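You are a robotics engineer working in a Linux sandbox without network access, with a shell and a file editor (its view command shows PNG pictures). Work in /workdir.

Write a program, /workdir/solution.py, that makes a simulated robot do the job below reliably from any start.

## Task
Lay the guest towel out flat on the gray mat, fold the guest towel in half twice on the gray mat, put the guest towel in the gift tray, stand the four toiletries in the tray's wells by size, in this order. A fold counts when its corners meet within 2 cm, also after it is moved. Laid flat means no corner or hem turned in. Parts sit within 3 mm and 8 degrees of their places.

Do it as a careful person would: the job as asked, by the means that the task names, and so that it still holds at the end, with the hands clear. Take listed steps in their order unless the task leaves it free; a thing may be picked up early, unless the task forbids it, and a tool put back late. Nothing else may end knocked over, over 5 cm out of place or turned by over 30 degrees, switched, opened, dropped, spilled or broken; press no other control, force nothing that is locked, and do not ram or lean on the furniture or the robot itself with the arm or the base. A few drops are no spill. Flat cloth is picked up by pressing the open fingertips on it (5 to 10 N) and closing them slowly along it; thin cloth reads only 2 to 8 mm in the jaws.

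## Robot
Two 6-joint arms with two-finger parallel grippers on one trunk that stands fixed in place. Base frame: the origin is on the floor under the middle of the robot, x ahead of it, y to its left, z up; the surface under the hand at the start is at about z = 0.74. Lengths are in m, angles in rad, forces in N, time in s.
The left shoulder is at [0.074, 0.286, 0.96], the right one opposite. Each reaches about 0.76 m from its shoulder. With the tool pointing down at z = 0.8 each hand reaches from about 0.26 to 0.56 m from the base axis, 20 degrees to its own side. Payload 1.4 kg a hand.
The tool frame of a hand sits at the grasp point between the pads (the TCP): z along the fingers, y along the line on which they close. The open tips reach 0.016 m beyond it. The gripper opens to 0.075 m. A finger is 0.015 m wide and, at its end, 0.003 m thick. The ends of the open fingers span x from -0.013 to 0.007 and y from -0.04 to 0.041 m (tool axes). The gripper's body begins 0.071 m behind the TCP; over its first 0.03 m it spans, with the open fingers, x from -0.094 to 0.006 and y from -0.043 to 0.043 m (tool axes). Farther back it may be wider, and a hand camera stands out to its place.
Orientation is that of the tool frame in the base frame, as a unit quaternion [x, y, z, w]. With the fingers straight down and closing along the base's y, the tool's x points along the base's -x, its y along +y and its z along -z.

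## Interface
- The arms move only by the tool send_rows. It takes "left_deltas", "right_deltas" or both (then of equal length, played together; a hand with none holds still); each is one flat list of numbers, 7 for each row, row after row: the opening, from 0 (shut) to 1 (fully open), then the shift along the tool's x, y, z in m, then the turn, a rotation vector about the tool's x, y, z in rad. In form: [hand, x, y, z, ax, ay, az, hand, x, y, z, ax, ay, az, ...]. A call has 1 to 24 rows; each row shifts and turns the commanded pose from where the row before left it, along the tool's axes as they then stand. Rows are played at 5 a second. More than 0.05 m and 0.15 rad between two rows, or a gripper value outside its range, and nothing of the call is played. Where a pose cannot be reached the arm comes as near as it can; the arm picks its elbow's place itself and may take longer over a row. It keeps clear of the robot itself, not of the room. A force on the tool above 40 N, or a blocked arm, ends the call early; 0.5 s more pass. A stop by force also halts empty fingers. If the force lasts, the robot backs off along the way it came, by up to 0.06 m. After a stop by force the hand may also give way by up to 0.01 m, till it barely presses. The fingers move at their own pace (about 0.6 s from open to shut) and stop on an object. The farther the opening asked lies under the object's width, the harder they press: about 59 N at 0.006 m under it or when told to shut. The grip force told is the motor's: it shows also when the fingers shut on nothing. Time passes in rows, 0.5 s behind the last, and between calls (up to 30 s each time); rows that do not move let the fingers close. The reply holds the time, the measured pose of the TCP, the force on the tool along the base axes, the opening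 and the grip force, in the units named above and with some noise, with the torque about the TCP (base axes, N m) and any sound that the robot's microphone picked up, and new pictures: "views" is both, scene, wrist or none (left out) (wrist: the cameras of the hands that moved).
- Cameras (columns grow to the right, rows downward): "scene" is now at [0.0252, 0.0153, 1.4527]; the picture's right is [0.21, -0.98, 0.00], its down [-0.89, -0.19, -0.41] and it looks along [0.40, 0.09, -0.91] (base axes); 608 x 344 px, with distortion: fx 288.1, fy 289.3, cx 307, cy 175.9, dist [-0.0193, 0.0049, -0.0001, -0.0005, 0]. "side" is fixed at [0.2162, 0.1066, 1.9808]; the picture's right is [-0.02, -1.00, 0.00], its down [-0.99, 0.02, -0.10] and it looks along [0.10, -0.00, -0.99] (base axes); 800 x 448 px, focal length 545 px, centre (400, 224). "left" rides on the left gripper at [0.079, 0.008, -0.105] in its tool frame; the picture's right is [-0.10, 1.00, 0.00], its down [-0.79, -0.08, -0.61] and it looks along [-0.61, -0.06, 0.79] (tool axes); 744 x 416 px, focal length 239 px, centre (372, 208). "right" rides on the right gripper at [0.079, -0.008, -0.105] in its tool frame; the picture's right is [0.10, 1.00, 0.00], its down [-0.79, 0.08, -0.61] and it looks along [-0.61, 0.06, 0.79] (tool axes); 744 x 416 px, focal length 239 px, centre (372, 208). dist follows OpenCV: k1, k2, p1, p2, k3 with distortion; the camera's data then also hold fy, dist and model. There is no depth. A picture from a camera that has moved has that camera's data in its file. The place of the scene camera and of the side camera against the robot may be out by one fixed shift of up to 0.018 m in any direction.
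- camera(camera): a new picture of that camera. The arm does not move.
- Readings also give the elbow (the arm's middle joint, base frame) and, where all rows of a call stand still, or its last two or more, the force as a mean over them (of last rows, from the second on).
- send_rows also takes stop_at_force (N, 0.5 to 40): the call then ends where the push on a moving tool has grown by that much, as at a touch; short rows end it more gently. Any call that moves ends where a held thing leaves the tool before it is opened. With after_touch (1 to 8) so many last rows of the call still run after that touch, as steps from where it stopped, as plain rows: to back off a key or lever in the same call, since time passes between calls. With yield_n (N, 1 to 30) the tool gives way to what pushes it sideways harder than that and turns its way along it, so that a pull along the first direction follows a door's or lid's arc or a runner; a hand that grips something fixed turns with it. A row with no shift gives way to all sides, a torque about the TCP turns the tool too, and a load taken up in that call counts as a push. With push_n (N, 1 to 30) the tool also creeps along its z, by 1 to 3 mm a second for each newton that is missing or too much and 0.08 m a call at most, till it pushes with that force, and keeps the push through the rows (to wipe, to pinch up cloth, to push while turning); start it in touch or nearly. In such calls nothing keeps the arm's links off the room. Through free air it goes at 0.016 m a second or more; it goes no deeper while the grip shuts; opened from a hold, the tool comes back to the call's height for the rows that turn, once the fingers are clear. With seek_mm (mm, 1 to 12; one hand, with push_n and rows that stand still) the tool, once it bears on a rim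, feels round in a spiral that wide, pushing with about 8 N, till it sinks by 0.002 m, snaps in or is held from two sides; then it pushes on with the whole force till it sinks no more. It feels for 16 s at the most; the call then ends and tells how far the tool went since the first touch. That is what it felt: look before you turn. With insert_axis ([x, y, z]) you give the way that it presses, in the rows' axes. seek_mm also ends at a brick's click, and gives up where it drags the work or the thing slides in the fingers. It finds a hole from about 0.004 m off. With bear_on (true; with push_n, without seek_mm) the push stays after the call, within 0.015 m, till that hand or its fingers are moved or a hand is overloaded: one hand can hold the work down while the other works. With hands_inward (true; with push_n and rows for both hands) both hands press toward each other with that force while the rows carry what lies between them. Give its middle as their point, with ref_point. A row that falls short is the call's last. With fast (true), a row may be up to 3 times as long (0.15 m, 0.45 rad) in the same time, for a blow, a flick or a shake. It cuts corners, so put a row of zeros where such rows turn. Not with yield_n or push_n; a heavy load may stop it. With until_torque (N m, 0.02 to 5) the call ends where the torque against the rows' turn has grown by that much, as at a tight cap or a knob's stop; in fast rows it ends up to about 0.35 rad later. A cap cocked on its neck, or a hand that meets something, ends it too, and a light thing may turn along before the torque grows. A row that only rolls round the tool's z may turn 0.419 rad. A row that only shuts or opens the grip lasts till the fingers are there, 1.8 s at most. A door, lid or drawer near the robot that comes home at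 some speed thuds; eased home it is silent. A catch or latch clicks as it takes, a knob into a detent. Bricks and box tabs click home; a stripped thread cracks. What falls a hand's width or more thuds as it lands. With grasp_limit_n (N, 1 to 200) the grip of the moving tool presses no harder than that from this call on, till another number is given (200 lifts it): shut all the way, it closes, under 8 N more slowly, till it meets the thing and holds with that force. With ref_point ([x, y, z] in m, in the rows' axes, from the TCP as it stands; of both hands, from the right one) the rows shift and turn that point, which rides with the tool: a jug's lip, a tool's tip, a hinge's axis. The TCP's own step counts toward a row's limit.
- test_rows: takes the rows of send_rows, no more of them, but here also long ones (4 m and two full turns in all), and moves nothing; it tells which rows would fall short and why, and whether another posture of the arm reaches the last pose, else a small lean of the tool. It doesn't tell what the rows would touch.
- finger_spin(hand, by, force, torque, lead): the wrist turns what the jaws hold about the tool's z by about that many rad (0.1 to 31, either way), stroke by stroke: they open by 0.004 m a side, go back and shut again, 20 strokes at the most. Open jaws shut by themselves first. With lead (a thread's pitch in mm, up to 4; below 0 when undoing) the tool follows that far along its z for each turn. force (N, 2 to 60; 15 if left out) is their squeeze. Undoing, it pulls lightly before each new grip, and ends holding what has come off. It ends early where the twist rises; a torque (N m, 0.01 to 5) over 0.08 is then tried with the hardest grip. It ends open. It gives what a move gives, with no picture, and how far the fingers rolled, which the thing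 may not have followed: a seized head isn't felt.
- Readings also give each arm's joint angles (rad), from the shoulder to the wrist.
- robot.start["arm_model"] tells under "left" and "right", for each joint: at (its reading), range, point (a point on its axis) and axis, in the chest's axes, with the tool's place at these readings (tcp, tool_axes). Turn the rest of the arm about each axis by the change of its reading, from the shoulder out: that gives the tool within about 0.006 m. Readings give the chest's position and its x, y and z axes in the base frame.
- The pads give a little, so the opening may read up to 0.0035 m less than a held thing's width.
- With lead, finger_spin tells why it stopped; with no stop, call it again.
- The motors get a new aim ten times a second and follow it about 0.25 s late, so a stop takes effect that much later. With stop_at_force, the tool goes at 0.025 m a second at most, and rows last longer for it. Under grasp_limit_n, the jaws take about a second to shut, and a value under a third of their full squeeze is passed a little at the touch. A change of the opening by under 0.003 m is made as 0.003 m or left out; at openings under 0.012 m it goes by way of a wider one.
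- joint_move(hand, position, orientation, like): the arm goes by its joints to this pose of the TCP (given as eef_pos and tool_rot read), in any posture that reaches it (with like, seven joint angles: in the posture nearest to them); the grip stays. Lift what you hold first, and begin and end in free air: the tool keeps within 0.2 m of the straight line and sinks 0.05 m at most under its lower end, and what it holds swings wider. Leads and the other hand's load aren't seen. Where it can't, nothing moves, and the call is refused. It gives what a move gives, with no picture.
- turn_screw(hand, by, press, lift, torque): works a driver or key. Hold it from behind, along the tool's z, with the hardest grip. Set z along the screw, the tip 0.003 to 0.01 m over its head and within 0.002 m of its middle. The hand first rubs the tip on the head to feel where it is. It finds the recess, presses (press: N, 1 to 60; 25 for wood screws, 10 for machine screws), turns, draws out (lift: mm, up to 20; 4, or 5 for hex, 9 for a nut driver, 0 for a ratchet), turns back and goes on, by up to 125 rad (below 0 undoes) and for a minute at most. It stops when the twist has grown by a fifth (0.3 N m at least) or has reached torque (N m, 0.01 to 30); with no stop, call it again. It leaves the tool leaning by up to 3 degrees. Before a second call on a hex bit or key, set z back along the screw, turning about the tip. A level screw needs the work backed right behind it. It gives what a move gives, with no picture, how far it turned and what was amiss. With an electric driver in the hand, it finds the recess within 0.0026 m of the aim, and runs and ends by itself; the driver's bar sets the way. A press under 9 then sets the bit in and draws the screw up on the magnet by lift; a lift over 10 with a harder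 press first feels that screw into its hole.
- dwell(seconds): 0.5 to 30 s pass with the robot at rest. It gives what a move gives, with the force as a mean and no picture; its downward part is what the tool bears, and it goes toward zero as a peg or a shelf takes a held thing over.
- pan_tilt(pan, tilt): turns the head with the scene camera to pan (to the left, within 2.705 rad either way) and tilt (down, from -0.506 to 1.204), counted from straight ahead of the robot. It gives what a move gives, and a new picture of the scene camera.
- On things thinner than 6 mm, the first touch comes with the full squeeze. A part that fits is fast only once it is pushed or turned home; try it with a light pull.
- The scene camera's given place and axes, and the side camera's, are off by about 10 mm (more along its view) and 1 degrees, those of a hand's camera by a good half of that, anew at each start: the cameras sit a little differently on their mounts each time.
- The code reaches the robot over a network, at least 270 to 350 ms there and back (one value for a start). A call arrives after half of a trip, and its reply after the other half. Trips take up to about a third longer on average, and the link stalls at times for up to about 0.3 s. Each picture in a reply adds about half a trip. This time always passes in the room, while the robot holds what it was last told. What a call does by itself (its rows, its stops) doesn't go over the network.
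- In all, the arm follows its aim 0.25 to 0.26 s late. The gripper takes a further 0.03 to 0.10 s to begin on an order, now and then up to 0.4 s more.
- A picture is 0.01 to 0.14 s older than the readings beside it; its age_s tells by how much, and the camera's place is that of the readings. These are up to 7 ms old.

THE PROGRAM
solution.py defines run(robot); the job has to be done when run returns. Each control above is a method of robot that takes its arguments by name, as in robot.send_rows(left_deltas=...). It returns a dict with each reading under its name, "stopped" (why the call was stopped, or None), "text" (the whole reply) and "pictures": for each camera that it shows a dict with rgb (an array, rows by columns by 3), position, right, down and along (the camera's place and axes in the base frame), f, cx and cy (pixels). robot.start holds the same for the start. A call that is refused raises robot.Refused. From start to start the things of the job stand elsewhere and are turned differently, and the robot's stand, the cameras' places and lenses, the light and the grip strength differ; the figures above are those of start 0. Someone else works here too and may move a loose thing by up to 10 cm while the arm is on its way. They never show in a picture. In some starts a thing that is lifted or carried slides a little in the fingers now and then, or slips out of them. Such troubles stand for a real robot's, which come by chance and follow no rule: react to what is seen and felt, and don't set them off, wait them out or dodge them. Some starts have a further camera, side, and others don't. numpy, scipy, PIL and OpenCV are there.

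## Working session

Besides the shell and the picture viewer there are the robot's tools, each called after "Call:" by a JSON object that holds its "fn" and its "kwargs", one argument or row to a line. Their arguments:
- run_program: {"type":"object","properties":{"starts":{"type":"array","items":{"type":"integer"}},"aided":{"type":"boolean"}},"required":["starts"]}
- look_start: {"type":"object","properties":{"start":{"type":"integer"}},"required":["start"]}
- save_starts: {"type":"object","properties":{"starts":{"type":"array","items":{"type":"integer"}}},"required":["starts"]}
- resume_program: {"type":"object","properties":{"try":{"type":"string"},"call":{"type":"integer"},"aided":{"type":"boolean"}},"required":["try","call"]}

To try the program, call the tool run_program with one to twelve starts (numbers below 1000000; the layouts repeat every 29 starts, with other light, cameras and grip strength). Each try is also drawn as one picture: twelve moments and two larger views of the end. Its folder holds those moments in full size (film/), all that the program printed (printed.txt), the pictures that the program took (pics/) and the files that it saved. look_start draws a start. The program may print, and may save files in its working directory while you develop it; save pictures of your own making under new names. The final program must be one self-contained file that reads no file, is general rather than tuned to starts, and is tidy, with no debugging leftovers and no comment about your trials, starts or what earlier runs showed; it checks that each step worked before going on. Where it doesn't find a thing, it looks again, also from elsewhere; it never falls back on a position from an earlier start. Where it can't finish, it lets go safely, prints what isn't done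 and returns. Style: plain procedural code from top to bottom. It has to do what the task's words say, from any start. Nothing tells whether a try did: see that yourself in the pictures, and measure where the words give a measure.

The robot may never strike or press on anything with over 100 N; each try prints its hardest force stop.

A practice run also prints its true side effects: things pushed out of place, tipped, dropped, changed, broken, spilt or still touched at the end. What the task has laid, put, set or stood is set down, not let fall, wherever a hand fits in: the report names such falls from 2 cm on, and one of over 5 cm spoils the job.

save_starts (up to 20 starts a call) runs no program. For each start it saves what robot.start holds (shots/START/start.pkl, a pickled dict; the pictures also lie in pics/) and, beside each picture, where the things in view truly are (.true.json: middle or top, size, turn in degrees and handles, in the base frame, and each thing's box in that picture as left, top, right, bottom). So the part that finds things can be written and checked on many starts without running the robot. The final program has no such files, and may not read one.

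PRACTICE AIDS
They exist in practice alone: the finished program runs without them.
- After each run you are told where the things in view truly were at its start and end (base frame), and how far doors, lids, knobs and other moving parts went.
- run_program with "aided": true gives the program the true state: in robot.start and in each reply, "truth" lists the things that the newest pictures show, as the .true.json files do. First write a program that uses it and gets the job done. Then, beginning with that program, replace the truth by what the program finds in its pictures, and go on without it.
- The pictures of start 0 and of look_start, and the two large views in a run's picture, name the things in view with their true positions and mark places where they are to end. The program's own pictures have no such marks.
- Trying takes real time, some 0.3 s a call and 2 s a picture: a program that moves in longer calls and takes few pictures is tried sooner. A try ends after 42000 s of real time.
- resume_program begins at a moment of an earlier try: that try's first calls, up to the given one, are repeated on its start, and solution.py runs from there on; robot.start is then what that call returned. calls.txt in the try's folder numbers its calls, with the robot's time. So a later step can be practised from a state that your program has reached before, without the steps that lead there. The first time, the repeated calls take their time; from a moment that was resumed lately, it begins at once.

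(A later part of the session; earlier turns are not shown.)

```bash
cd /workdir && cat src/a_base.py src/b_move.py
```

```text
import re

import numpy as np
import cv2
from scipy import ndimage
from scipy.spatial import cKDTree
from scipy.spatial.transform import Rotation

HANDS = ("left", "right")
SIDE = {"left": 1.0, "right": -1.0}
UP = np.array([0.0, 0.0, 1.0])
JAW = 0.075
TIP = 0.016
TABLE = 0.74

state = {}


def unit(v):
    v = np.asarray(v, float)
    return v / np.maximum(np.linalg.norm(v, axis=-1, keepdims=True), 1e-12)


def length(v):
    return np.linalg.norm(v, axis=-1)


def turn(vector):
    return cv2.Rodrigues(np.asarray(vector, float))[0]


def turn_vector(matrix):
    return Rotation.from_matrix(matrix).as_rotvec()


def wrap(angle, period=2 * np.pi):
    return (angle + period / 2) % period - period / 2


def heading(v):
    return float(np.arctan2(v[1], v[0]))


def ray(angle):
    return np.stack([np.cos(angle), np.sin(angle)], -1)


def left_of(v):
    return np.asarray(v)[..., 1::-1] * [-1, 1]


def at(xy, z):
    xy = np.asarray(xy, float)[..., :2]
    return np.concatenate([xy, np.zeros_like(xy[..., :1]) + np.asarray(z)[..., None]], -1)


# ---------------------------------------------------------------- the arms

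LOW = np.array([-2.58, -1.535, 0.035, -1.535, 0.035, -2.059])
HIGH = np.array([3.02, 2.059, 3.054, 1.535, 3.106, 2.059])
UPPER_ARM, FOREARM, CROOK = 0.264, np.hypot(0.245, 0.06), np.arctan2(0.06, 0.245)
WRIST = np.array([-0.044, 0.0, -0.1664])


def arm_base(hand):
    return np.array([0.06, 0.3 * SIDE[hand]])


def bearing(hand, p):
    return heading(np.asarray(p)[:2] - arm_base(hand))


def tool_axes(yaw, tilt=0.0, toward=0.0):
    """Fingers down, turned by yaw, then leaned so that they point toward a heading."""
    lean = turn(np.array([np.sin(toward), -np.cos(toward), 0.0]) * tilt)
    return lean @ turn(UP * yaw) @ np.diag([-1.0, 1.0, -1.0])


def joint_angles(hand, p, R):
    """Joint angles for tool poses (any leading shape), and the arm's spare length."""
    wrist = p + R @ WRIST
    d = wrist[..., :2] - arm_base(hand)
    azimuth = np.arctan2(d[..., 1], d[..., 0])
    out = at(ray(azimuth), 0.0)
    across = at(left_of(out), 0.0)
    z = R[..., 2]
    pitch = np.arctan2((z * out).sum(-1), z[..., 2]) % (2 * np.pi)
    hinge = out * np.cos(pitch)[..., None] - UP * np.sin(pitch)[..., None]
    swing = np.arcsin(np.clip((z * across).sum(-1), -1, 1))
    roll = np.arctan2(-(hinge * R[..., 1]).sum(-1), (hinge * R[..., 0]).sum(-1))
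    r = length(d) - 0.02 - 0.074 * np.sin(pitch)
    h = wrist[..., 2] - 0.96 - 0.074 * np.cos(pitch)
    span = np.hypot(r, h)
    bend = np.arccos(np.clip((span ** 2 - UPPER_ARM ** 2 - FOREARM ** 2) / (2 * UPPER_ARM * FOREARM), -1, 1))
    shoulder = np.arctan2(r, h) - np.arctan2(FOREARM * np.sin(bend), UPPER_ARM + FOREARM * np.cos(bend))
    elbow = bend + CROOK
    s = SIDE[hand]
    q = np.stack([-s * azimuth, shoulder, elbow, pitch - shoulder - elbow, np.pi / 2 + s * swing, -s * roll], -1)
    return q, UPPER_ARM + FOREARM - span


def reach_margin(hand, p, R):
    """How far inside its limits the arm is at these poses, in rad; below zero is out of reach."""
    q, spare = joint_angles(hand, p, R)
    return np.minimum(np.minimum(q - LOW, HIGH - q).min(-1), spare * 10)


def joint_lines(hand, p, R):
    """Each joint's axis, a point on it, and the lever at which the hand's weight bends it."""
    q = joint_angles(hand, p, R)[0]
    out = at(ray(-SIDE[hand] * q[0]), 0.0)
    across = at(left_of(out), 0.0)
    pitches = np.array([np.pi / 2, q[1], q[1] + q[2] - CROOK, q[1:4].sum(), q[1:4].sum() + np.pi / 2])
    links = np.outer(np.sin(pitches), out) + np.outer(np.cos(pitches), UP)
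    points = at(arm_base(hand), 0.96) + np.cumsum(links * [[0.02], [UPPER_ARM], [FOREARM], [0.074], [0]], 0)
    points = np.vstack([at(arm_base(hand), 0.96), points])
    levers = (points[5] + 0.05 * R[:, 2] - points) @ out * [0, 1, 1, 1, 0, 0]
    return [UP, across, across, across, links[4], R[:, 2]], points, levers


def true_pose(hand, p, R, error=None, lines=None):
    """Where the tool really is at a reading; error holds six joint offsets, a sag and a shift."""
    error = state["error"][hand] if error is None else error
    axes, points, levers = lines or joint_lines(hand, p, R)
    for k in range(5, -1, -1):
        bent = turn(axes[k] * (error[k] + error[6] * levers[k]))
        p, R = points[k] + bent @ (p - points[k]), bent @ R
    return p + error[7:10], R


def reading_for(hand, p, R):
    """The reading at which the tool really is at this pose."""
    read_p, read_R = p, R
    for _ in range(4):
        got_p, got_R = true_pose(hand, read_p, read_R)
        read_p, read_R = read_p + p - got_p, turn(turn_vector(R @ got_R.T)) @ read_R
    return read_p, read_R


# ---------------------------------------------------------------- moving

def reading(hand, reply=None):
    reply = reply or state["reply"]
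    return np.array(reply[hand + "_eef_pos"]), Rotation.from_quat(reply[hand + "_tool_rot"]).as_matrix()


def measured(hand):
    return true_pose(hand, *reading(hand))


def fingertip(hand):
    p, R = measured(hand)
    return p + R[:, 2] * TIP


def grip_width(hand):
    return state["reply"][hand + "_grip_width"]


def begin(robot):
    state.clear()
    state.update(robot=robot, reply=robot.start, head=np.zeros(6), cast={}, solids={}, things={})
    state["error"] = {h: np.zeros(13) for h in HANDS}
    state["mount"] = {h: np.zeros(3) for h in HANDS}
    state["sent"] = {h: reading(h) for h in HANDS}
    state["aim"] = {h: reading(h) for h in HANDS}
    state["jaw"] = {h: min(grip_width(h), JAW) for h in HANDS}


def step(p=None, R=None, jaw=None, rows=1):
    """One leg of a path; what is left out stays as it was."""
    return p, R, jaw, rows


def move(paths, speed=0.045, views=None, **options):
    """Play paths of equally many legs, one for each hand that moves; speed is in m a row.

    Returns whether they were played to their end."""
    fast = speed > 0.045
    spin = 0.33 if fast else 0.125
    poses = {h: [(*state["aim"][h], state["jaw"][h])] for h in paths}
    for legs in zip(*paths.values()):
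        ends, count = {}, 1
        for hand, (p, R, jaw, rows) in zip(paths, legs):
            p0, R0, jaw0 = poses[hand][-1]
            shift = np.zeros(3) if p is None else np.asarray(p, float) - p0
            twist = np.zeros(3) if R is None else turn_vector(R0.T @ R)
            ends[hand] = shift, twist, 0.0 if jaw is None else jaw - jaw0
            count = max(count, rows, int(np.ceil(max(length(shift) / speed, length(twist) / spin) - 1e-6)))
        for hand, (shift, twist, widen) in ends.items():
            p0, R0, jaw0 = poses[hand][-1]
            poses[hand] += [(p0 + shift * t, R0 @ turn(twist * t), jaw0 + widen * t)
                            for t in np.arange(1, count + 1) / count]
    total, first, misses = len(next(iter(poses.values()))) - 1, 0, 0
    while first < total:
        last = min(first + 24, total)
        call, sent = dict(options), {}
        for hand, track in poses.items():
            rows, sent[hand] = [], [state["sent"][hand]]
            for before, (p, R, jaw) in zip(track[first:last], track[first + 1:last + 1]):
                p0, R0 = sent[hand][-1]
                still = length(p - before[0]) < 1e-9 and np.abs(R - before[1]).max() < 1e-9
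                p1, R1 = (p0, R0) if still else reading_for(hand, p, R)
                shift, twist = R0.T @ (p1 - p0), turn_vector(R0.T @ R1) * (not still)
                scale = 1 / max(1, length(shift) / (0.149 if fast else 0.0495), length(twist) / (0.44 if fast else 0.148))
                rows += [np.clip(jaw / JAW, 0, 1), *shift * scale, *twist * scale]
                sent[hand].append((p0 + R0 @ shift * scale, R0 @ turn(twist * scale)))
            call[hand + "_deltas"] = [float(v) for v in rows]
        if fast:
            call["fast"] = True
        if views and last == total:
            call["views"] = views
        reply = state["reply"] = state["robot"].send_rows(**call)
        short = {h: int(row) for h, row in re.findall(r"(left|right) hand out of reach.*?row (\d+)", reply["text"])}
        played = min(short.values(), default=last - first)
        for hand, track in poses.items():
            state["sent"][hand] = sent[hand][played]
            state["aim"][hand], state["jaw"][hand] = track[first + played][:2], track[first + played][2]
            p, R = reading(hand)
            astray = length(p - sent[hand][played][0]) > (0.05 if state["jaw"][hand] == 0 else 0.03)
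            if reply["stopped"] or hand in short or "push_n" in options or astray:
                row = np.argmin([length(q - p) + 0.1 * length(turn_vector(R.T @ Q)) - 1e-6 * k
                                 for k, (q, Q) in enumerate(sent[hand])])
                state["sent"][hand] = p, R if hand in short or reply["stopped"] else sent[hand][row][1]
                state["aim"][hand] = true_pose(hand, *state["sent"][hand])
                if reply["stopped"]:
                    state["jaw"][hand] = track[first + max(row, 1)][2]
        first, misses = first + max(played, 1), misses + bool(short)
        if reply["stopped"] or misses > 8:
            return False
    return all(length(state["aim"][h][0] - track[-1][0]) < 0.015 for h, track in poses.items()) or not short


def settle(goals, within=0.0015, tries=3, views=None):
    """Lead the soft arms onto their goals (position and axes) by aiming past them."""
    for attempt in range(tries):
        paths = {}
        for hand, (p, R) in goals.items():
            now_p, now_R = measured(hand)
            twist = turn_vector(R @ now_R.T)
            if length(p - now_p) > within or length(twist) > 0.02:
                aim_p, aim_R = state["aim"][hand]
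                shift = (p - now_p) * min(1.0, 0.02 / max(length(p - now_p), 1e-9))
                twist *= min(0.7, 0.06 / max(length(twist), 1e-9))
                paths[hand] = [step(aim_p + shift, turn(twist) @ aim_R)]
        if not paths:
            break
        move(paths)
    if views:
        move({hand: [step()] for hand in goals}, views=views)
```

```bash
cd /workdir && cat src/c_see.py src/d_survey.py
```

```text
# ---------------------------------------------------------------- cameras

LIGHT, WARM, TRAY = range(3)
FINGER = np.array([[0.007, 0, 0.016], [-0.007, 0, 0.016], [0.007, 0.003, 0.016], [-0.007, 0.003, 0.016],
                   [0.003, 0.009, -0.007], [0.014, 0, -0.066], [0.01, 0.024, -0.066],
                   [-0.06, 0, -0.058], [-0.05, 0.024, -0.066]])
NEAR_TIP = np.array([0.007, 0.0, 0.015])


def picture(name, reply=None):
    """A picture with its camera's data, as the robot tells them."""
    reply = reply or state["reply"]
    shown = reply["pictures"][name]
    view = dict(name=name, rgb=shown["rgb"], dist=shown.get("dist"),
                f=np.array([shown["f"], shown.get("fy", shown["f"])]), c=np.array([shown["cx"], shown["cy"]]) - 0.5)
    p, R = np.array(shown["position"], float), np.column_stack([shown["right"], shown["down"], shown["along"]])
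    if name in HANDS:
        tool_p, tool_R = view["reading"] = reading(name, reply)
        view.update(lines=joint_lines(name, tool_p, tool_R), jaw=reply[name + "_grip_width"])
        p, R = tool_R.T @ (p - tool_p), tool_R.T @ R
    view["told"] = p, R
    return placed(view)


def placed(view, error=None):
    """The picture with its camera put where it really is."""
    name, (p, R) = view["name"], view["told"]
    if name not in HANDS:
        error = state["head"] if error is None else error
        return {**view, "p": p + error[3:], "R": turn(error[:3]) @ R}
    error = state["error"][name] if error is None else error
    tool_p, tool_R = true_pose(name, *view["reading"], error, view["lines"])
    askew = turn(error[10:])
    p = NEAR_TIP + askew @ (p + state["mount"][name] - NEAR_TIP)
    return {**view, "p": tool_p + tool_R @ p, "R": tool_R @ askew @ R, "tool": (tool_p, tool_R)}


def nudged(view, change):
    """The picture with its camera, and its hand, turned about the camera and shifted."""
    askew = turn(change[:3])
    moved = {**view, "p": view["p"] + change[3:], "R": askew @ view["R"]}
    if "tool" in view:
        moved["tool"] = moved["p"] + askew @ (view["tool"][0] - view["p"]), askew @ view["tool"][1]
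    return moved


def look(name):
    """A new picture, with its colours worked out."""
    state["reply"] = {**state["reply"], **state["robot"].camera(camera=name)}
    return seen(name)


def seen(name, reply=None):
    return with_colours(picture(name, reply))


def distort(view, xy):
    if view["dist"] is None:
        return xy
    k1, k2, p1, p2, k3 = view["dist"]
    x, y = xy[..., 0], xy[..., 1]
    r = np.minimum(x * x + y * y, 4.0)
    gain = 1 + r * (k1 + r * (k2 + r * k3))
    return np.stack([x * gain + 2 * p1 * x * y + p2 * (r + 2 * x * x),
                     y * gain + 2 * p2 * x * y + p1 * (r + 2 * y * y)], -1)


def project(view, points):
    local = (np.asarray(points) - view["p"]) @ view["R"]
    return distort(view, local[..., :2] / np.maximum(local[..., 2:], 1e-3)) * view["f"] + view["c"]


def rays(view, pixels):
    shown = (np.asarray(pixels, float) - view["c"]) / view["f"]
    xy = shown
    for _ in range(4):
        xy = xy + shown - distort(view, xy)
    return np.concatenate([xy, np.ones_like(xy[..., :1])], -1) @ view["R"].T


def on_level(view, pixels, z):
    d = rays(view, pixels)
    return view["p"] + d * (z - view["p"][2]) / np.minimum(d[..., 2:], -1e-3)


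def sample(image, pixels, outside=0.0):
    """The image's values at these pixels (any leading shape)."""
    return ndimage.map_coordinates(image, [pixels[..., 1], pixels[..., 0]], output=np.float32, order=1, cval=outside)


def covered(view, points):
    """The pixels that the hull of these points covers."""
    mask = np.zeros(view["rgb"].shape[:2], np.uint8)
    pixels = np.round(np.clip(project(view, points), -5000, 5000)).astype(np.int32)
    cv2.fillConvexPoly(mask, cv2.convexHull(pixels.reshape(-1, 2)), 1)
    return mask > 0


def grown(mask, pixels):
    disc = cv2.getStructuringElement(cv2.MORPH_ELLIPSE, (2 * abs(pixels) + 1,) * 2)
    return (cv2.dilate if pixels > 0 else cv2.erode)(mask.astype(np.uint8), disc) > 0


def finger_points(jaw, side):
    return (FINGER + [0, jaw / 2, 0]) * [1, side, 1]


def ramp(value, low, high):
    return np.clip((value - low) / (high - low), 0, 1)


def with_colours(view):
    """Add lightness, red and yellow tint (zero on the mat), and what the camera's own hand hides."""
    level = np.log(cv2.GaussianBlur(view["rgb"].astype(np.float32), (0, 0), 0.7) + 6)
    light, red, yellow = level.mean(2), level[..., 0] - level[..., 1], level[..., 1] - level[..., 2]
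    gray = (np.hypot(red, yellow) < 0.17) & (light >= np.median(light))
    guess = (np.median(red[gray]), np.median(yellow[gray])) if gray.any() else (0.0, 0.0)
    cast = state["cast"].get(view["name"], guess)
    red, yellow = red - cast[0], yellow - cast[1]
    hidden = np.zeros(light.shape, bool)
    if view["name"] in HANDS:
        p, R = view["tool"]
        body = np.array([[0.006, y, z] for y in (-0.05, 0.05) for z in (-0.058, -0.11)])
        for part in (finger_points(view["jaw"], 1), finger_points(view["jaw"], -1), body):
            hidden |= covered(view, p + part @ R.T)
        hidden = grown(hidden, 4)
    brown = ramp(red, 0.06, 0.16) * ramp(1.1 * red - yellow, -0.02, 0.06) * ramp(yellow, -0.02, 0.04)
    maps = [light, 1.5 * np.clip(yellow, 0, 0.6), cv2.GaussianBlur(brown, (0, 0), 0.7)]
    return {**view, "light": light, "red": red, "yellow": yellow, "cast": cast, "hidden": hidden, "maps": maps}


def fingertip_pixels(rgb):
    value = cv2.GaussianBlur(rgb.astype(np.float32), (0, 0), 0.7).max(2)
    tips = []
    for x0, x1 in ((255, 365), (380, 490)):
        part = value[130:260, x0:x1]
        dark, light = np.percentile(part, [8, 80])
        labels, _ = ndimage.label(part < dark + min(0.45 * (light - dark), 35))
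        foot = labels[-1][labels[-1] > 0]
        if not len(foot):
            return None
        ys, xs = np.nonzero(labels == np.bincount(foot).argmax())
        if ys.min() < 4:
            return None
        x = xs[ys <= ys.min() + 2].mean()
        line = ys.min() + np.linspace(-4, 4, 81)
        column = ndimage.map_coordinates(part, [line, np.full(81, x)], order=1)
        tips.append((x + x0, line[np.argmax(column < (column[0] + column[-1]) / 2)] + 130))
    return np.array(tips)


def mount_error(view):
    """How far a hand camera sits off its told place, as the open fingertips show it, or None."""
    pixels = fingertip_pixels(view["rgb"])
    if pixels is None:
        return None
    p, R = view["told"]
    d = rays({**view, "R": R}, pixels)
    span = np.array([0.0, view["jaw"] + 0.0032, 0.0])
    depth = np.linalg.lstsq(np.column_stack([-d[0], d[1]]), span, rcond=None)[0]
    error = NEAR_TIP - p - depth @ d / 2
    return error if length(depth[1] * d[1] - depth[0] * d[0] - span) < 0.002 and length(error) < 0.035 else None


# ---------------------------------------------------------------- fitting outlines

def edge(points, tangents, falling, channel, shown=True):
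    """Points of an outline; the picture's channel falls across it toward `falling`."""
    rows = np.zeros((len(points), 11))
    rows[:, :3], rows[:, 3:6], rows[:, 6:9], rows[:, 9], rows[:, 10] = points, tangents, falling, channel, shown
    return rows


def straight_edge(a, b, falling, channel, shown=True, count=24):
    return edge(a + np.outer(np.linspace(0.03, 0.97, count), b - a), unit(b - a), falling, channel, shown)


def find_edges(view, rows, window):
    """Look across an outline for the picture's edges: pixels, normals, offsets, trust and whether in view."""
    pixels = project(view, rows[:, :3])
    normals = unit(left_of(project(view, rows[:, :3] + 1e-3 * rows[:, 3:6]) - pixels))
    normals *= np.sign(((project(view, rows[:, :3] + 1e-3 * rows[:, 6:9]) - pixels) * normals).sum(1))[:, None]
    along = np.arange(-window - 3, window + 3.1, 0.5)
    track = pixels[:, None] + normals[:, None] * along[:, None]
    blocked = sample(view["hidden"], track, 1.0) > 0
    profile = np.zeros(blocked.shape, np.float32)
    for channel in np.unique(rows[:, 9]).astype(int):
        profile[rows[:, 9] == channel] = sample(view["maps"][channel], track[rows[:, 9] == channel])
    blur = 1.5 + window / 8
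    fall = -2.5 * blur * ndimage.gaussian_filter1d(profile, blur, axis=1, order=1)
    fall[ndimage.maximum_filter1d(blocked, int(5 * blur), axis=1)] = 0
    score = np.minimum(fall, 0.5 + 0.1 * fall) * np.exp(-0.7 * (along / window) ** 2)
    score[(fall < np.roll(fall, 1, 1)) | (fall < np.roll(fall, -1, 1))] = -1
    best = np.argmax(score[:, 4:-4], 1) + 4
    before, peak, after = (fall[np.arange(len(rows)), best + k] for k in (-1, 0, 1))
    offsets = along[best] + np.clip(0.25 * (before - after) / np.minimum(before - 2 * peak + after, -1e-6), -1, 1)
    in_view = rows[:, 10] * ~blocked[:, len(along) // 2] * ((rows[:, :3] - view["p"]) @ view["R"][:, 2] > 0.03)
    return pixels, normals, offsets, ramp(peak, 0.08, 0.3) * in_view, in_view


def fit_outlines(sights, x, spread, windows, centre=None):
    """Fit parameters to pictures. A sight is (outline, indices it depends on); outline(x) gives (view, edge rows).

    Returns the parameters, and for each sight how many points are in view and how many lie on an edge."""
    x = np.array(x, float)
    centre = x.copy() if centre is None else centre
    for window in windows:
        slopes, offsets, trust, counts = [], [], [], []
        for outline, used in sights:
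            view, rows = outline(x)
            pixels, normals, offset, weight, in_view = find_edges(view, rows, window)
            slope = np.zeros((len(rows), len(x)))
            for k in used:
                near_view, near_rows = outline(x + 1e-5 * (np.arange(len(x)) == k))
                slope[:, k] = ((project(near_view, near_rows[:, :3]) - pixels) * normals).sum(1) / 1e-5
            slopes.append(slope * (weight > 0)[:, None])
            offsets.append(offset)
            trust.append(weight)
            counts.append((in_view.sum(), (weight * (np.abs(offset) < 1.5)).sum()))
        J, offset, weight = np.vstack(slopes), np.concatenate(offsets), np.concatenate(trust)
        prior = np.diag((max(window / 2, 1.5) / np.asarray(spread)) ** 2)
        change = np.zeros(len(x))
        for scale in (1.0, 0.6, 0.4, 0.3):
            w = weight / (1 + ((offset - J @ change) / (scale * window)) ** 2) ** 2
            change = np.linalg.solve(J.T @ (J * w[:, None]) + prior, J.T @ (w * offset) - prior @ (x - centre))
        x += change
    return x, np.array(counts)


# ---------------------------------------------------------------- the table

MAT, MAT_TOP = np.array([0.2, 0.45]), 0.7413
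PARK = {"left": (np.array([0.09, 0.55, 0.98]), tool_axes(1.4)), "right": (np.array([0.26, -0.48, 0.98]), tool_axes(-0.4))}
TOUR = {"left": [(0.40, 0.30, 0.98, 0.0, 0.45), (0.33, 0.10, 0.94, -1.6, 0.0), (0.25, 0.50, 0.92, -0.6, 0.0),
                 (0.38, 0.46, 0.94, 1.8, 0.25)],
        "right": [(0.36, -0.33, 0.98, 0.0, 0.45), (0.33, -0.28, 0.94, 1.4, 0.0), (0.26, 0.04, 0.93, 0.2, 0.2),
                  (0.38, 0.10, 0.94, 2.2, 0.55)]}
ARM_SPREAD = np.array([0.012, 0.012, 0.012, 0.06, 0.05, 0.06, 0.03, 0.004, 0.007, 0.005, 0.01, 0.01, 0.01])
PLAY = np.array([0.005] * 3 + [0.001] * 3)
HEAD_SPREAD = np.array([0.015] * 3 + [0.015] * 3)


def plan_grid(cell, low=(0.0, -0.6), high=(0.9, 1.0)):
    return np.stack(np.meshgrid(np.arange(low[0], high[0], cell), np.arange(low[1], high[1], cell), indexing="ij"), -1)


def in_frame(points, pose):
    """Points in the frame of something that lies at pose (x, y, heading)."""
    d = np.asarray(points)[..., :2] - pose[:2]
    return np.stack([d @ ray(pose[2]), d @ left_of(ray(pose[2]))], -1)


def from_frame(points, pose):
    points = np.asarray(points, float)
    return pose[:2] + points[..., :1] * ray(pose[2]) + points[..., 1:2] * left_of(ray(pose[2]))


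def box_distance(local, half):
    d = np.abs(local) - half
    return length(np.maximum(d, 0)) + np.minimum(d.max(-1), 0)


def best_match(layers, grid, pattern, size, angles):
    """The pose at which a pattern (weights for each layer, by place in its own frame) fits best, and its score."""
    cell = grid[1, 0, 0] - grid[0, 0, 0]
    span = np.arange(-int(size / cell), int(size / cell) + 1) * cell
    local = np.stack(np.meshgrid(span, span, indexing="ij"), -1)
    best = -np.inf, None
    for angle in angles:
        weights = pattern(in_frame(local, np.array([0.0, 0.0, angle])))
        score = sum(cv2.filter2D(layer, -1, w.astype(np.float32), borderType=cv2.BORDER_CONSTANT)
                    for layer, w in zip(layers, weights))
        if score.max() > best[0]:
            best = score.max(), np.append(grid[np.unravel_index(score.argmax(), score.shape)], angle)
    return best[1], best[0]


def share(mask):
    return mask / max(mask.sum(), 1)


def find_mat(view):
    grid = plan_grid(0.008)
    wood = sample(ramp(view["yellow"], 0.15, 0.3), project(view, at(grid, TABLE)))

    def pattern(local):
        d = box_distance(local, MAT)
        return [share((d > 0) & (d < 0.024)) - 0.5 * share((d < 0) & (d > -0.024)) - 2 * share(d < 0)]
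    pose, score = best_match([wood], grid, pattern, 0.55, np.radians(np.arange(-20, 21, 2)))
    return pose if score > 0.25 else None


def rectangle_edges(pose, half, z, channel, inward, count=24):
    corners = at(from_frame(half * np.array([[1, 1], [-1, 1], [-1, -1], [1, -1]]), pose), z)
    return np.vstack([straight_edge(a, b, at(left_of(unit(b - a)), 0.0) * inward, channel, count=count)
                      for a, b in zip(corners, np.roll(corners, -1, 0))])


def calibrate(views, mat):
    """Fit the mat's place and the errors of both arms and of all cameras to the mat's edges."""
    slots = {"scene": np.arange(3, 9), "left": np.arange(9, 22), "right": np.arange(22, 35)}
    home = {h: reading(h, state["robot"].start) for h in HANDS}
    home_lines = {h: joint_lines(h, *home[h]) for h in HANDS}

    def error_of(name, x):
        error = x[slots[name]]
        if name in HANDS:
            error[7:10] += home[name][0] + error[7:10] - true_pose(name, *home[name], error, home_lines[name])[0]
        return error

    def sights(with_tray):
        found = []
        for k, view in enumerate(views):
            own = 38 + 6 * k + np.arange(6)
            used = np.concatenate([np.arange(3), slots[view["name"]], own, [35, 36, 37]])
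            bright = np.percentile(view["light"][view["yellow"] >= np.percentile(view["yellow"], 85)], 75)
            shaded = view["hidden"] | (view["light"] < bright - 0.6) | (view["maps"][TRAY] > 0.7)

            def posed(x, view=view, own=own):
                return nudged(placed(view, error_of(view["name"], x)), x[own] * (view["name"] in HANDS))
            found.append((lambda x, posed=posed, shaded=shaded: (
                {**posed(x), "hidden": shaded}, rectangle_edges(x[:3], MAT, MAT_TOP, WARM, 1, 50)), used))
            if with_tray:
                found.append((lambda x, posed=posed, eye=posed(x)["p"]: (posed(x), tray_edges(x[35:38], eye)[::2]), used))
        return found
    spread = np.concatenate([[0.03] * 3, HEAD_SPREAD, ARM_SPREAD, ARM_SPREAD, [0.03] * 3, *[PLAY] * len(views)])
    x = np.append(mat, np.zeros(len(spread) - 3))
    centre = x.copy()
    x, counts = fit_outlines(sights(False), x, spread, (40, 28, 18, 11, 7, 4))
    state["mat"] = x[:3]
    tray = find_tray(placed(views[0], error_of("scene", x)))
    if tray is not None:
        x[35:38] = centre[35:38] = tray
        x = fit_outlines(sights(True), x, spread, (5, 4, 3), centre)[0]
    state['slack']=x[38:].reshape(-1,6); state['caltray']=x[35:38]
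    names = np.array([view["name"] for view in views])
    if any(counts[names == name, 1].sum() < 0.3 * counts[names == name, 0].sum() for name in slots):
        return False
    state.update(mat=x[:3], head=error_of("scene", x), error={h: error_of(h, x) for h in HANDS})
    state["aim"] = {h: true_pose(h, *state["sent"][h]) for h in HANDS}
    state["counts"] = counts
    for name in slots:
        tints = []
        for view in (placed(view) for view in views if view["name"] == name):
            pixels = project(view, at(from_frame(plan_grid(0.02, -MAT + 0.03, MAT - 0.03), x[:3]), TABLE))
            free = (sample(view["hidden"], pixels, 1.0) == 0) & (sample(view["light"], pixels) > 4.3)
            tint = np.column_stack([sample(view["red"], pixels[free]), sample(view["yellow"], pixels[free])])
            tints.append(tint[length(tint) < 0.15] + view["cast"])
        if len(np.vstack(tints)) > 20:
            state["cast"][name] = tuple(np.median(np.vstack(tints), 0))
    return True


def survey():
    """Show the mat to all cameras, and learn from its edges how arms and cameras really stand."""
    state["robot"].pan_tilt(pan=0.3, tilt=1.1)
    replies = []
    for stops in zip(*TOUR.values()):
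        paths = {h: [step(stop[:3], tool_axes(stop[3], stop[4], bearing(h, stop)), JAW), step()]
                 for h, stop in zip(TOUR, stops)}
        if not move(paths, speed=0.1, views="wrist"):
            return False
        replies.append(state["reply"])
    move({h: [step(*PARK[h])] for h in HANDS}, speed=0.1)
    scene = look("scene")
    views = [scene]
    for hand in HANDS:
        lightest = np.max([reply["pictures"][hand]["rgb"] for reply in replies], 0)
        error = mount_error({**picture(hand, replies[0]), "rgb": lightest})
        if error is None:
            return False
        state["mount"][hand] = error
        views += [seen(hand, reply) for reply in replies]
    mat = find_mat(scene)
    return mat is not None and calibrate(views, mat)
```

```bash
cd /workdir && cat src/e_tray.py src/f_hand.py src/j_things.py
```

```text
# ---------------------------------------------------------------- the tray

TRAY_HALF = np.array([0.127, 0.12])
BOARD_HALF = np.array([0.165, 0.135])
WALL, BOARD_TOP, FLOOR, STRIP_TOP, RIM = 0.005, 0.75, 0.7565, 0.769, 0.774
STRIP, WELL_LINE, COMPARTMENT = 0.0507, 0.0862, np.array([-0.036, 0.0])
WELLS = {"pot": (0.0818, 0.026), "vial": (0.0199, 0.0153), "tube": (-0.0381, 0.0193), "balm": (-0.092, 0.0113)}


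def tray_edges(pose, seen_from, rough=False):
    """The tray's outline; its frame's x runs from the towel's compartment to the wells."""
    local = in_frame(seen_from, pose)
    rows = []
    for n in np.array([[1.0, 0, 0], [-1, 0, 0], [0, 1, 0], [0, -1, 0]]):
        t = at(left_of(n), 0.0)
        out, half = np.abs(n[:2]) @ TRAY_HALF, np.abs(t[:2]) @ TRAY_HALF
        beyond = local @ n[:2] - out
        a, b = n * out - t * half, n * out + t * half
        if rough:
            z = BOARD_TOP if beyond > 0 else RIM
            rows.append(straight_edge(a + UP * z, b + UP * z, n, TRAY))
            continue
        rows.append(straight_edge(a + UP * RIM, b + UP * RIM, n, LIGHT if beyond > 0 else TRAY, not 0 < beyond < 0.03))
        a, b = n * (out - WALL) - t * (half - WALL), n * (out - WALL) + t * (half - WALL)
        a[0], b[0] = min(a[0], STRIP), min(b[0], STRIP)
        shown = local @ n[:2] < a @ n - 0.03
        rows.append(straight_edge(at(a, STRIP_TOP if n[0] > 0 else RIM), at(b, STRIP_TOP if n[0] > 0 else RIM), -n, LIGHT, shown))
        rows.append(straight_edge(at(a, FLOOR), at(b, FLOOR), n, LIGHT, shown))
    for along, radius in () if rough else WELLS.values():
        centre = np.array([WELL_LINE, along])
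        n = at(ray(heading(centre - local) + np.linspace(-1.1, 1.1, 14)), 0.0)
        slant = length(centre - local) / (seen_from[2] - RIM)
        rows.append(edge(at(centre, STRIP_TOP) + n * radius, at(left_of(n), 0.0), -n, LIGHT, slant > 0.2))
        rows.append(edge(at(centre, FLOOR) + n * radius, at(left_of(n), 0.0), n, LIGHT, 0.2 < slant < 80 * radius)[3:-3])
    rows = np.vstack(rows)
    rows[:, :9] = (rows[:, :9].reshape(-1, 3) @ turn(UP * pose[2]).T).reshape(-1, 9)
    rows[:, :2] += pose[:2]
    return rows


def tray_solids(pose):
    """The tray as boxes that the hands keep clear of."""
    (u, v), wall = TRAY_HALF, WALL / 2
    boxes = [((0, 0), (u, v), FLOOR), (((u + STRIP) / 2, 0), ((u - STRIP) / 2, v), STRIP_TOP)]
    for sign in (1, -1):
        boxes += [((sign * (u - wall), 0), (wall, v), RIM), ((0, sign * (v - wall)), (u, wall), RIM)]
    return {f"tray {k}": (np.append(from_frame(middle, pose), pose[2]), np.array(half), 0.0, top)
            for k, (middle, half, top) in enumerate(boxes)}


def fit_tray(view, pose, windows=(4, 3, 2), spread=(0.02, 0.02, 0.1)):
    pose, counts = fit_outlines([(lambda x: (view, tray_edges(x, view["p"])), range(3))], pose, spread, windows)
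    return pose, counts[0]


def find_tray(view):
    grid = plan_grid(0.006, (0.1, -0.5), (0.85, 0.8))
    brown = sample(view["maps"][TRAY], project(view, at(grid, RIM - 0.005)))
    brown *= box_distance(in_frame(grid, state["mat"]), MAT) < 0.12

    def pattern(local):
        d = box_distance(local, TRAY_HALF)
        return [0.5 * share(d < 0) + 0.5 * share((d < 0) & (d > -0.02)) - share((d > 0) & (d < 0.02))]
    rough, score = best_match([brown], grid, pattern, 0.2, np.radians(np.arange(0, 90, 3)))
    if score < 0.4:
        return None
    fits = [fit_tray(view, rough + [0, 0, k * np.pi / 2], (6, 4, 3, 2)) for k in range(4)]
    pose, counts = max(fits, key=lambda fit: fit[1][1] / max(fit[1][0], 1))
    state['tray_scores']=[round(f[1][1]/f[1][0],2) for f in fits]
    return pose if counts[1] > 0.3 * counts[0] else None


def find_board(view, tray):
    """The dark board that tray and toiletries stand on; the robot's plate may hide its near side."""
    grid = plan_grid(0.005, (0.0, -0.5), (0.85, 0.8))
    light = sample(view["light"], project(view, at(grid, BOARD_TOP)))
    off_mat = box_distance(in_frame(grid, state["mat"]), MAT)
    dark = ramp(np.percentile(light[off_mat < 0], 75) - light, 0.3, 0.55) - 0.5
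    dark *= (box_distance(in_frame(grid, tray), TRAY_HALF) > 0.012) & (off_mat < 0.02) & (grid[..., 0] > 0.2)

    def pattern(local):
        d = box_distance(local, BOARD_HALF)
        return [share((d < 0) & (d > -0.03)) + share(d < 0) - share((d > 0) & (d < 0.015))]
    pose, score = best_match([dark.astype(np.float32)], grid, pattern, 0.24, state["mat"][2] + np.radians(np.arange(-15, 16, 3)))
    clear = {**view, "hidden": view["maps"][TRAY] > 0.5}
    sight = (lambda x: (clear, rectangle_edges(x, BOARD_HALF, BOARD_TOP, LIGHT, 1, 40)), range(3))
    return fit_outlines([sight], pose, (0.02, 0.02, 0.05), (6, 4, 3))[0] if score > 0.1 else None


# ---------------------------------------------------------------- room for the hands

PLATE_EDGE, PLATE_TOP, PLATE_HALF = 0.16, 0.875, 0.45
SAFE, ROLL = 0.875, 1.95
EASES = np.stack(np.meshgrid([0, 0.12, -0.12, 0.25, -0.25, 0.45, -0.45, 0.7, -0.7], np.arange(-18, 19) * 0.08,
                             np.arange(-18, 19) * 0.08), -1).reshape(-1, 3)


def grip_axes(angles):
    """Tool axes from yaw, cant (the fingers lean along their closing line) and tilt (they lean toward the yaw)."""
    return Rotation.from_euler("ZXY", np.asarray(angles, float) * [1, 1, -1] + [0, 0, np.pi]).as_matrix()


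def grip_angles(R):
    yaw, cant, rest = Rotation.from_matrix(R).as_euler("ZXY")
    return np.array([yaw, cant, wrap(np.pi - rest)])


def box_points(low, high, count):
    grid = np.stack(np.meshgrid(*[np.linspace(a, b, n) for a, b, n in zip(low, high, count)], indexing="ij"), -1)
    return grid[((grid == low) | (grid == high)).any(-1)]


def hand_points(hand, jaw):
    """Points on the fingers, the gripper's body, the camera and the wrist, in the tool frame."""
    along = np.linspace(0.15, 1, 6)[:, None, None]
    base = box_points([-0.06, 0, -0.06], [0.013, 0.024, -0.06], (4, 2, 1))
    tip = np.column_stack([np.interp(base[:, 0], [-0.06, 0.013], [-0.007, 0.007]), base[:, 1] / 8, np.full(len(base), TIP)])
    finger = (tip + along * (base - tip)).reshape(-1, 3) + [0, jaw / 2, 0]
    camera = box_points([-0.012] * 3, [0.012] * 3, (2, 2, 2)) @ turn([0, 0.66, 0])
    camera = np.vstack([camera, np.outer([0.3, 0.6], [-0.09, 0, 0.02])]) + [0.088, 0.009 * SIDE[hand], -0.116]
    ring = at(ray(np.arange(8) * np.pi / 4) * 0.04, 0.0) + WRIST * [1, 1, 0]
    return np.vstack([finger, finger * [1, -1, 1], box_points([-0.1, -0.058, -0.105], [0.012, 0.058, -0.062], (5, 5, 2)),
                      camera, ring - UP * 0.13, ring - UP * 0.17, ring - UP * 0.21])


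def clearance(points, without=()):
    """How far points are from the table, the robot's plate and all that stands on the table."""
    x, z = points[..., 0], points[..., 2]
    gap = np.minimum(z - MAT_TOP, np.maximum(x - PLATE_EDGE, np.maximum(z - PLATE_TOP, np.abs(points[..., 1]) - PLATE_HALF)))
    for name, (pose, half, rounding, top) in state["solids"].items():
        low = z < top + 0.02
        if name not in without and low.any():
            beside = box_distance(in_frame(points[low], pose), half) - rounding
            gap[low] = np.minimum(gap[low], np.maximum(beside, z[low] - top))
    return gap


def shortfall(hand, tips, axes, jaw=0.0, without=()):
    """By how much fingertip poses miss the arm's reach or the room that the hand needs; zero where they don't."""
    places = tips - axes[..., 2] * TIP
    lack = np.maximum(1 - reach_margin(hand, places, axes) / 0.09, 0)
    tried = np.argsort(lack, kind="stable")[:np.clip((lack == 0).sum(), 12, 300)]
    points = hand_points(hand, jaw)
    room = clearance(places[tried, None] + points @ axes[tried].transpose(0, 2, 1), without)
    lack += 20
    lack[tried] += np.maximum(np.minimum(0.007, (TIP - points[:, 2]) * 0.1) - room, 0).max(-1) / 0.005 - 20
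    return np.where(lack < 1e-9, 0.0, lack)


def cheapest(options, cost, lack_of):
    """The cheapest option that lacks nothing, and its cost; failing that, the nearest one, at a cost above 10."""
    best = None, np.inf
    for part in filter(len, np.split(np.argsort(cost), [1, 40, 300, 1200, 4000])):
        lack = lack_of(options[part])
        price = np.where(lack > 0, 10 + lack + 0.1 * cost[part], cost[part])
        if price.min() < best[1]:
            best = options[part[price.argmin()]], price.min()
        if best[1] < 10:
            break
    return best


def eased(hand, tip, wish, jaw=0.0, without=()):
    """The angles nearest to the wished ones that reach and room allow at a fingertip place, and their cost."""
    yaw = bearing(hand, tip) + np.clip(wrap(wish[0] - bearing(hand, tip)), -ROLL, ROLL)
    options = np.array([yaw, wish[1], wish[2]]) + EASES
    cost = length(EASES * [1.2, 0.45, 1]) + 5 * (np.abs(options[:, 1]) > 1.45)
    return cheapest(options, cost, lambda angles: shortfall(hand, tip, grip_axes(angles), jaw, without))


def tip_step(tip, R, jaw=None, rows=1):
    return step(np.asarray(tip) - R[:, 2] * TIP, R, jaw, rows)


def air_step(hand, tip, wish, jaw=None, rows=1):
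    angles = eased(hand, tip, wish, state["jaw"][hand] if jaw is None else jaw)[0]
    return tip_step(tip, grip_axes(angles), jaw, rows)


def aimed_tip(hand):
    p, R = state["aim"][hand]
    return p + R[:, 2] * TIP


def unwound(hand, tip, angles):
    """The angles with the yaw as the wrist has to turn to it."""
    return np.array([bearing(hand, tip) + wrap(angles[0] - bearing(hand, tip)), angles[1], angles[2]])


def aimed_angles(hand):
    return unwound(hand, aimed_tip(hand), grip_angles(state["aim"][hand][1]))


def way(hand, tip, wish, jaw=None, height=SAFE, legs=4):
    """A path over everything on the table to a fingertip place."""
    start, first, last = aimed_tip(hand), aimed_angles(hand), unwound(hand, tip, wish)
    near = length(tip[:2] - start[:2]) < 0.04 and abs(last[0] - first[0]) < 0.3
    over0, over1 = (at(p, max(p[2], 0 if near else height)) for p in (start, tip))
    path = [air_step(hand, over0 + (over1 - over0) * t, first + (last - first) * t, jaw if t == 1 else None)
            for t in np.linspace(0, 1, legs + 1)]
    return path + [air_step(hand, tip, wish, jaw)]


def travel(goals, jaw=None, views=None, speed=0.09):
    """Take hands to their goals (fingertip place and wished angles) by way of a safe height."""
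    return move({h: way(h, np.asarray(tip, float), wish, jaw) + [step()] for h, (tip, wish) in goals.items()}, speed, views)


def park(hands, views=None):
    away = [h for h in hands if length(state["aim"][h][0] - PARK[h][0]) > 0.03]
    return not away or travel({h: (PARK[h][0] - UP * TIP, grip_angles(PARK[h][1])) for h in away}, JAW, views)


# ---------------------------------------------------------------- seeing the toiletries

# radius and height; radius of the top; height of the coloured part's two ends; how deep the fingertips reach down
TOILETRIES = {"pot": (0.0255, 0.047, 0.0255, 0.036, 0.047, 0.022), "tube": (0.0185, 0.058, 0.018, 0.0, 0.048, 0.028),
              "vial": (0.0139, 0.07, 0.011, 0.0, 0.05, 0.036), "balm": (0.0103, 0.066, 0.011, 0.0, 0.042, 0.03)}
OWN = 3


def own_colour(view, name):
    """How much each pixel looks like this toiletry's telling colour: gold, teal, dark red or pink."""
    red, yellow = view["red"], view["yellow"]
    if name == "pot":
        return ramp(yellow - red, 0.2, 0.42)
    if name == "tube":
        return ramp(-red, 0.06, 0.18)
    reddish = ramp(red - yellow, 0.18, 0.42) * ramp(red + 0.5 * yellow, 0.08, 0.24)
    return reddish * ramp(red, 0.75, 0.55) if name == "balm" else reddish


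def upright(axis):
    """Axes whose z is this axis."""
    return Rotation.align_vectors([axis], [UP])[0].as_matrix()


def thing_edges(name, foot, axes, seen_from):
    """The outline of a toiletry's top, and of its coloured side and foot."""
    radius, height, top_radius, low, high, _ = TOILETRIES[name]
    eye = (seen_from - foot) @ axes
    n = at(ray(heading(eye) + np.arange(28) * np.pi / 14), 0.0)
    t = at(left_of(n), 0.0)
    rows = [edge(at(n * top_radius, height), t, n, LIGHT, eye[2] > height + 0.02)]
    if name in ("pot", "balm"):
        rows.append(edge(at(n * top_radius, height), t, n, OWN, (n @ eye > top_radius) != (eye[2] > height)))
    if name != "pot":
        rows.append(edge(n * radius, t, n, OWN, (n @ eye > radius) != (eye[2] < 0)))
        for sign in (1, -1):
            side = at(ray(heading(eye) + sign * np.arccos(min(radius / length(eye[:2]), 1))), 0.0)
            rows.append(straight_edge(side * radius + UP * low, side * radius + UP * (high - 0.005), side, OWN, length(eye[:2]) > 2 * radius, 12))
    rows = np.vstack(rows)
    rows[:, :9] = (rows[:, :9].reshape(-1, 3) @ axes.T).reshape(-1, 9)
    rows[:, :3] += foot
    return rows


def fit_thing(view, name, foot, axes, spread, windows):
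    """A toiletry's foot and axes as its edges in a picture tell, and the share of its outline that lies on edges."""
    view = {**view, "maps": view["maps"] + [0.7 * own_colour(view, name)]}
    half = TOILETRIES[name][1] / 2

    def pose(x):
        turned = axes @ turn([x[3], x[4], 0.0])
        return foot + x[:3] + (axes[:, 2] - turned[:, 2]) * half, turned
    x, counts = fit_outlines([(lambda x: (view, thing_edges(name, *pose(x), view["p"])), range(5))], np.zeros(5), spread, windows)
    return *pose(x), counts[0, 1] / max(counts[0, 0], 20)


def ground(xy):
    """The height of what a toiletry would rest on at this place."""
    return max([MAT_TOP] + [top for name, (pose, half, _, top) in state["solids"].items()
                            if name not in TOILETRIES and box_distance(in_frame(xy, pose), half) < 0])


def thing_pixels(view, name, foot, axes):
    """The pixels that show a toiletry's body, and those that show its cap."""
    radius, height, top_radius, low, high, _ = TOILETRIES[name]
    ring, neck = ray(np.arange(16) * np.pi / 8), low or high
    body, cap = (covered(view, foot + np.vstack([at(ring * r, a), at(ring * r, b)]) @ axes.T)
                 for r, a, b in ((radius, 0.0, neck), (top_radius, neck, height)))
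    return (body & ~cap, cap) if (view["p"] - foot) @ axes[:, 2] > neck else (body, cap & ~body)


def find_thing(view, name, middle, size):
    """The foot and axes of a toiletry that stands or lies around a place, or None."""
    radius, height = TOILETRIES[name][:2]
    own = (own_colour(view, name) * ~view["hidden"]).astype(np.float32)
    grid = plan_grid(0.004, middle - size, middle + size)
    blobs = ndimage.gaussian_filter(sample(own, project(view, at(grid, RIM))), 2)
    peaks = (blobs == ndimage.maximum_filter(blobs, 11)) & (blobs > 0.05)
    best = 0.4, None
    for spot in grid[peaks][np.argsort(-blobs[peaks])[:3]]:
        pixel = project(view, at(spot, RIM))
        reach = int(0.06 * view["f"][0] / max((at(spot, RIM) - view["p"]) @ view["R"][:, 2], 0.08))

        def patch(image, times):
            return cv2.getRectSubPix(image.astype(np.float32), (2 * times * reach + 1,) * 2, tuple(np.round(pixel)))
        layers = [patch(image, 2) for image in (own, own, view["light"])]
        for axis in (UP, *at(ray(np.arange(24) * np.pi / 12), 0.0)):
            axes, level = upright(axis), ground(spot) + (height / 2 if axis[2] else radius)
            centre = on_level(view, np.round(pixel), level)
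            body, cap = (patch(part, 1) > 0.5 for part in thing_pixels(view, name, centre - axis * height / 2, axes))
            coloured = {"pot": cap, "balm": body | cap}.get(name, body)
            contrast = (share(cap) - share(body)) * min(cap.sum(), body.sum(), 1)
            inside, around, shade = (cv2.filter2D(layer, -1, weights.astype(np.float32))[reach:-reach, reach:-reach]
                                     for layer, weights in zip(layers, (coloured, grown(body | cap, reach // 3), contrast)))
            fits = inside / (0.3 * coloured.sum() + 0.7 * around + 1)
            score = fits * (1 + 0.4 * np.clip(shade, -1, 1)) * (1 + 0.15 * axis[2])
            if score.max() > best[0]:
                shift = np.array(np.unravel_index(score.argmax(), score.shape))[::-1] - reach
                best = score.max(), (on_level(view, np.round(pixel) + shift, level) - axis * height / 2, axes)
    state['score']=best[0]
    return best[1]


def note_thing(name, foot, axes):
    """Keep a toiletry's pose, and the room that it takes."""
    radius, height = TOILETRIES[name][:2]
    axis = axes[:, 2]
    middle, flat = foot + axis * height / 2, length(axis[:2])
    state["things"][name] = foot, axes
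    state["solids"][name] = (np.append(middle[:2], heading(axis)), np.array([height / 2 * flat, 0.0]), radius,
                             middle[2] + height / 2 * abs(axis[2]) + radius * flat)


def without_things(view, names):
    """The picture with these toiletries blanked out."""
    parts = [part for name in names for part in thing_pixels(view, name, *state["things"][name])]
    return {**view, "hidden": view["hidden"] | grown(np.any(parts, 0), 2)} if parts else view
```

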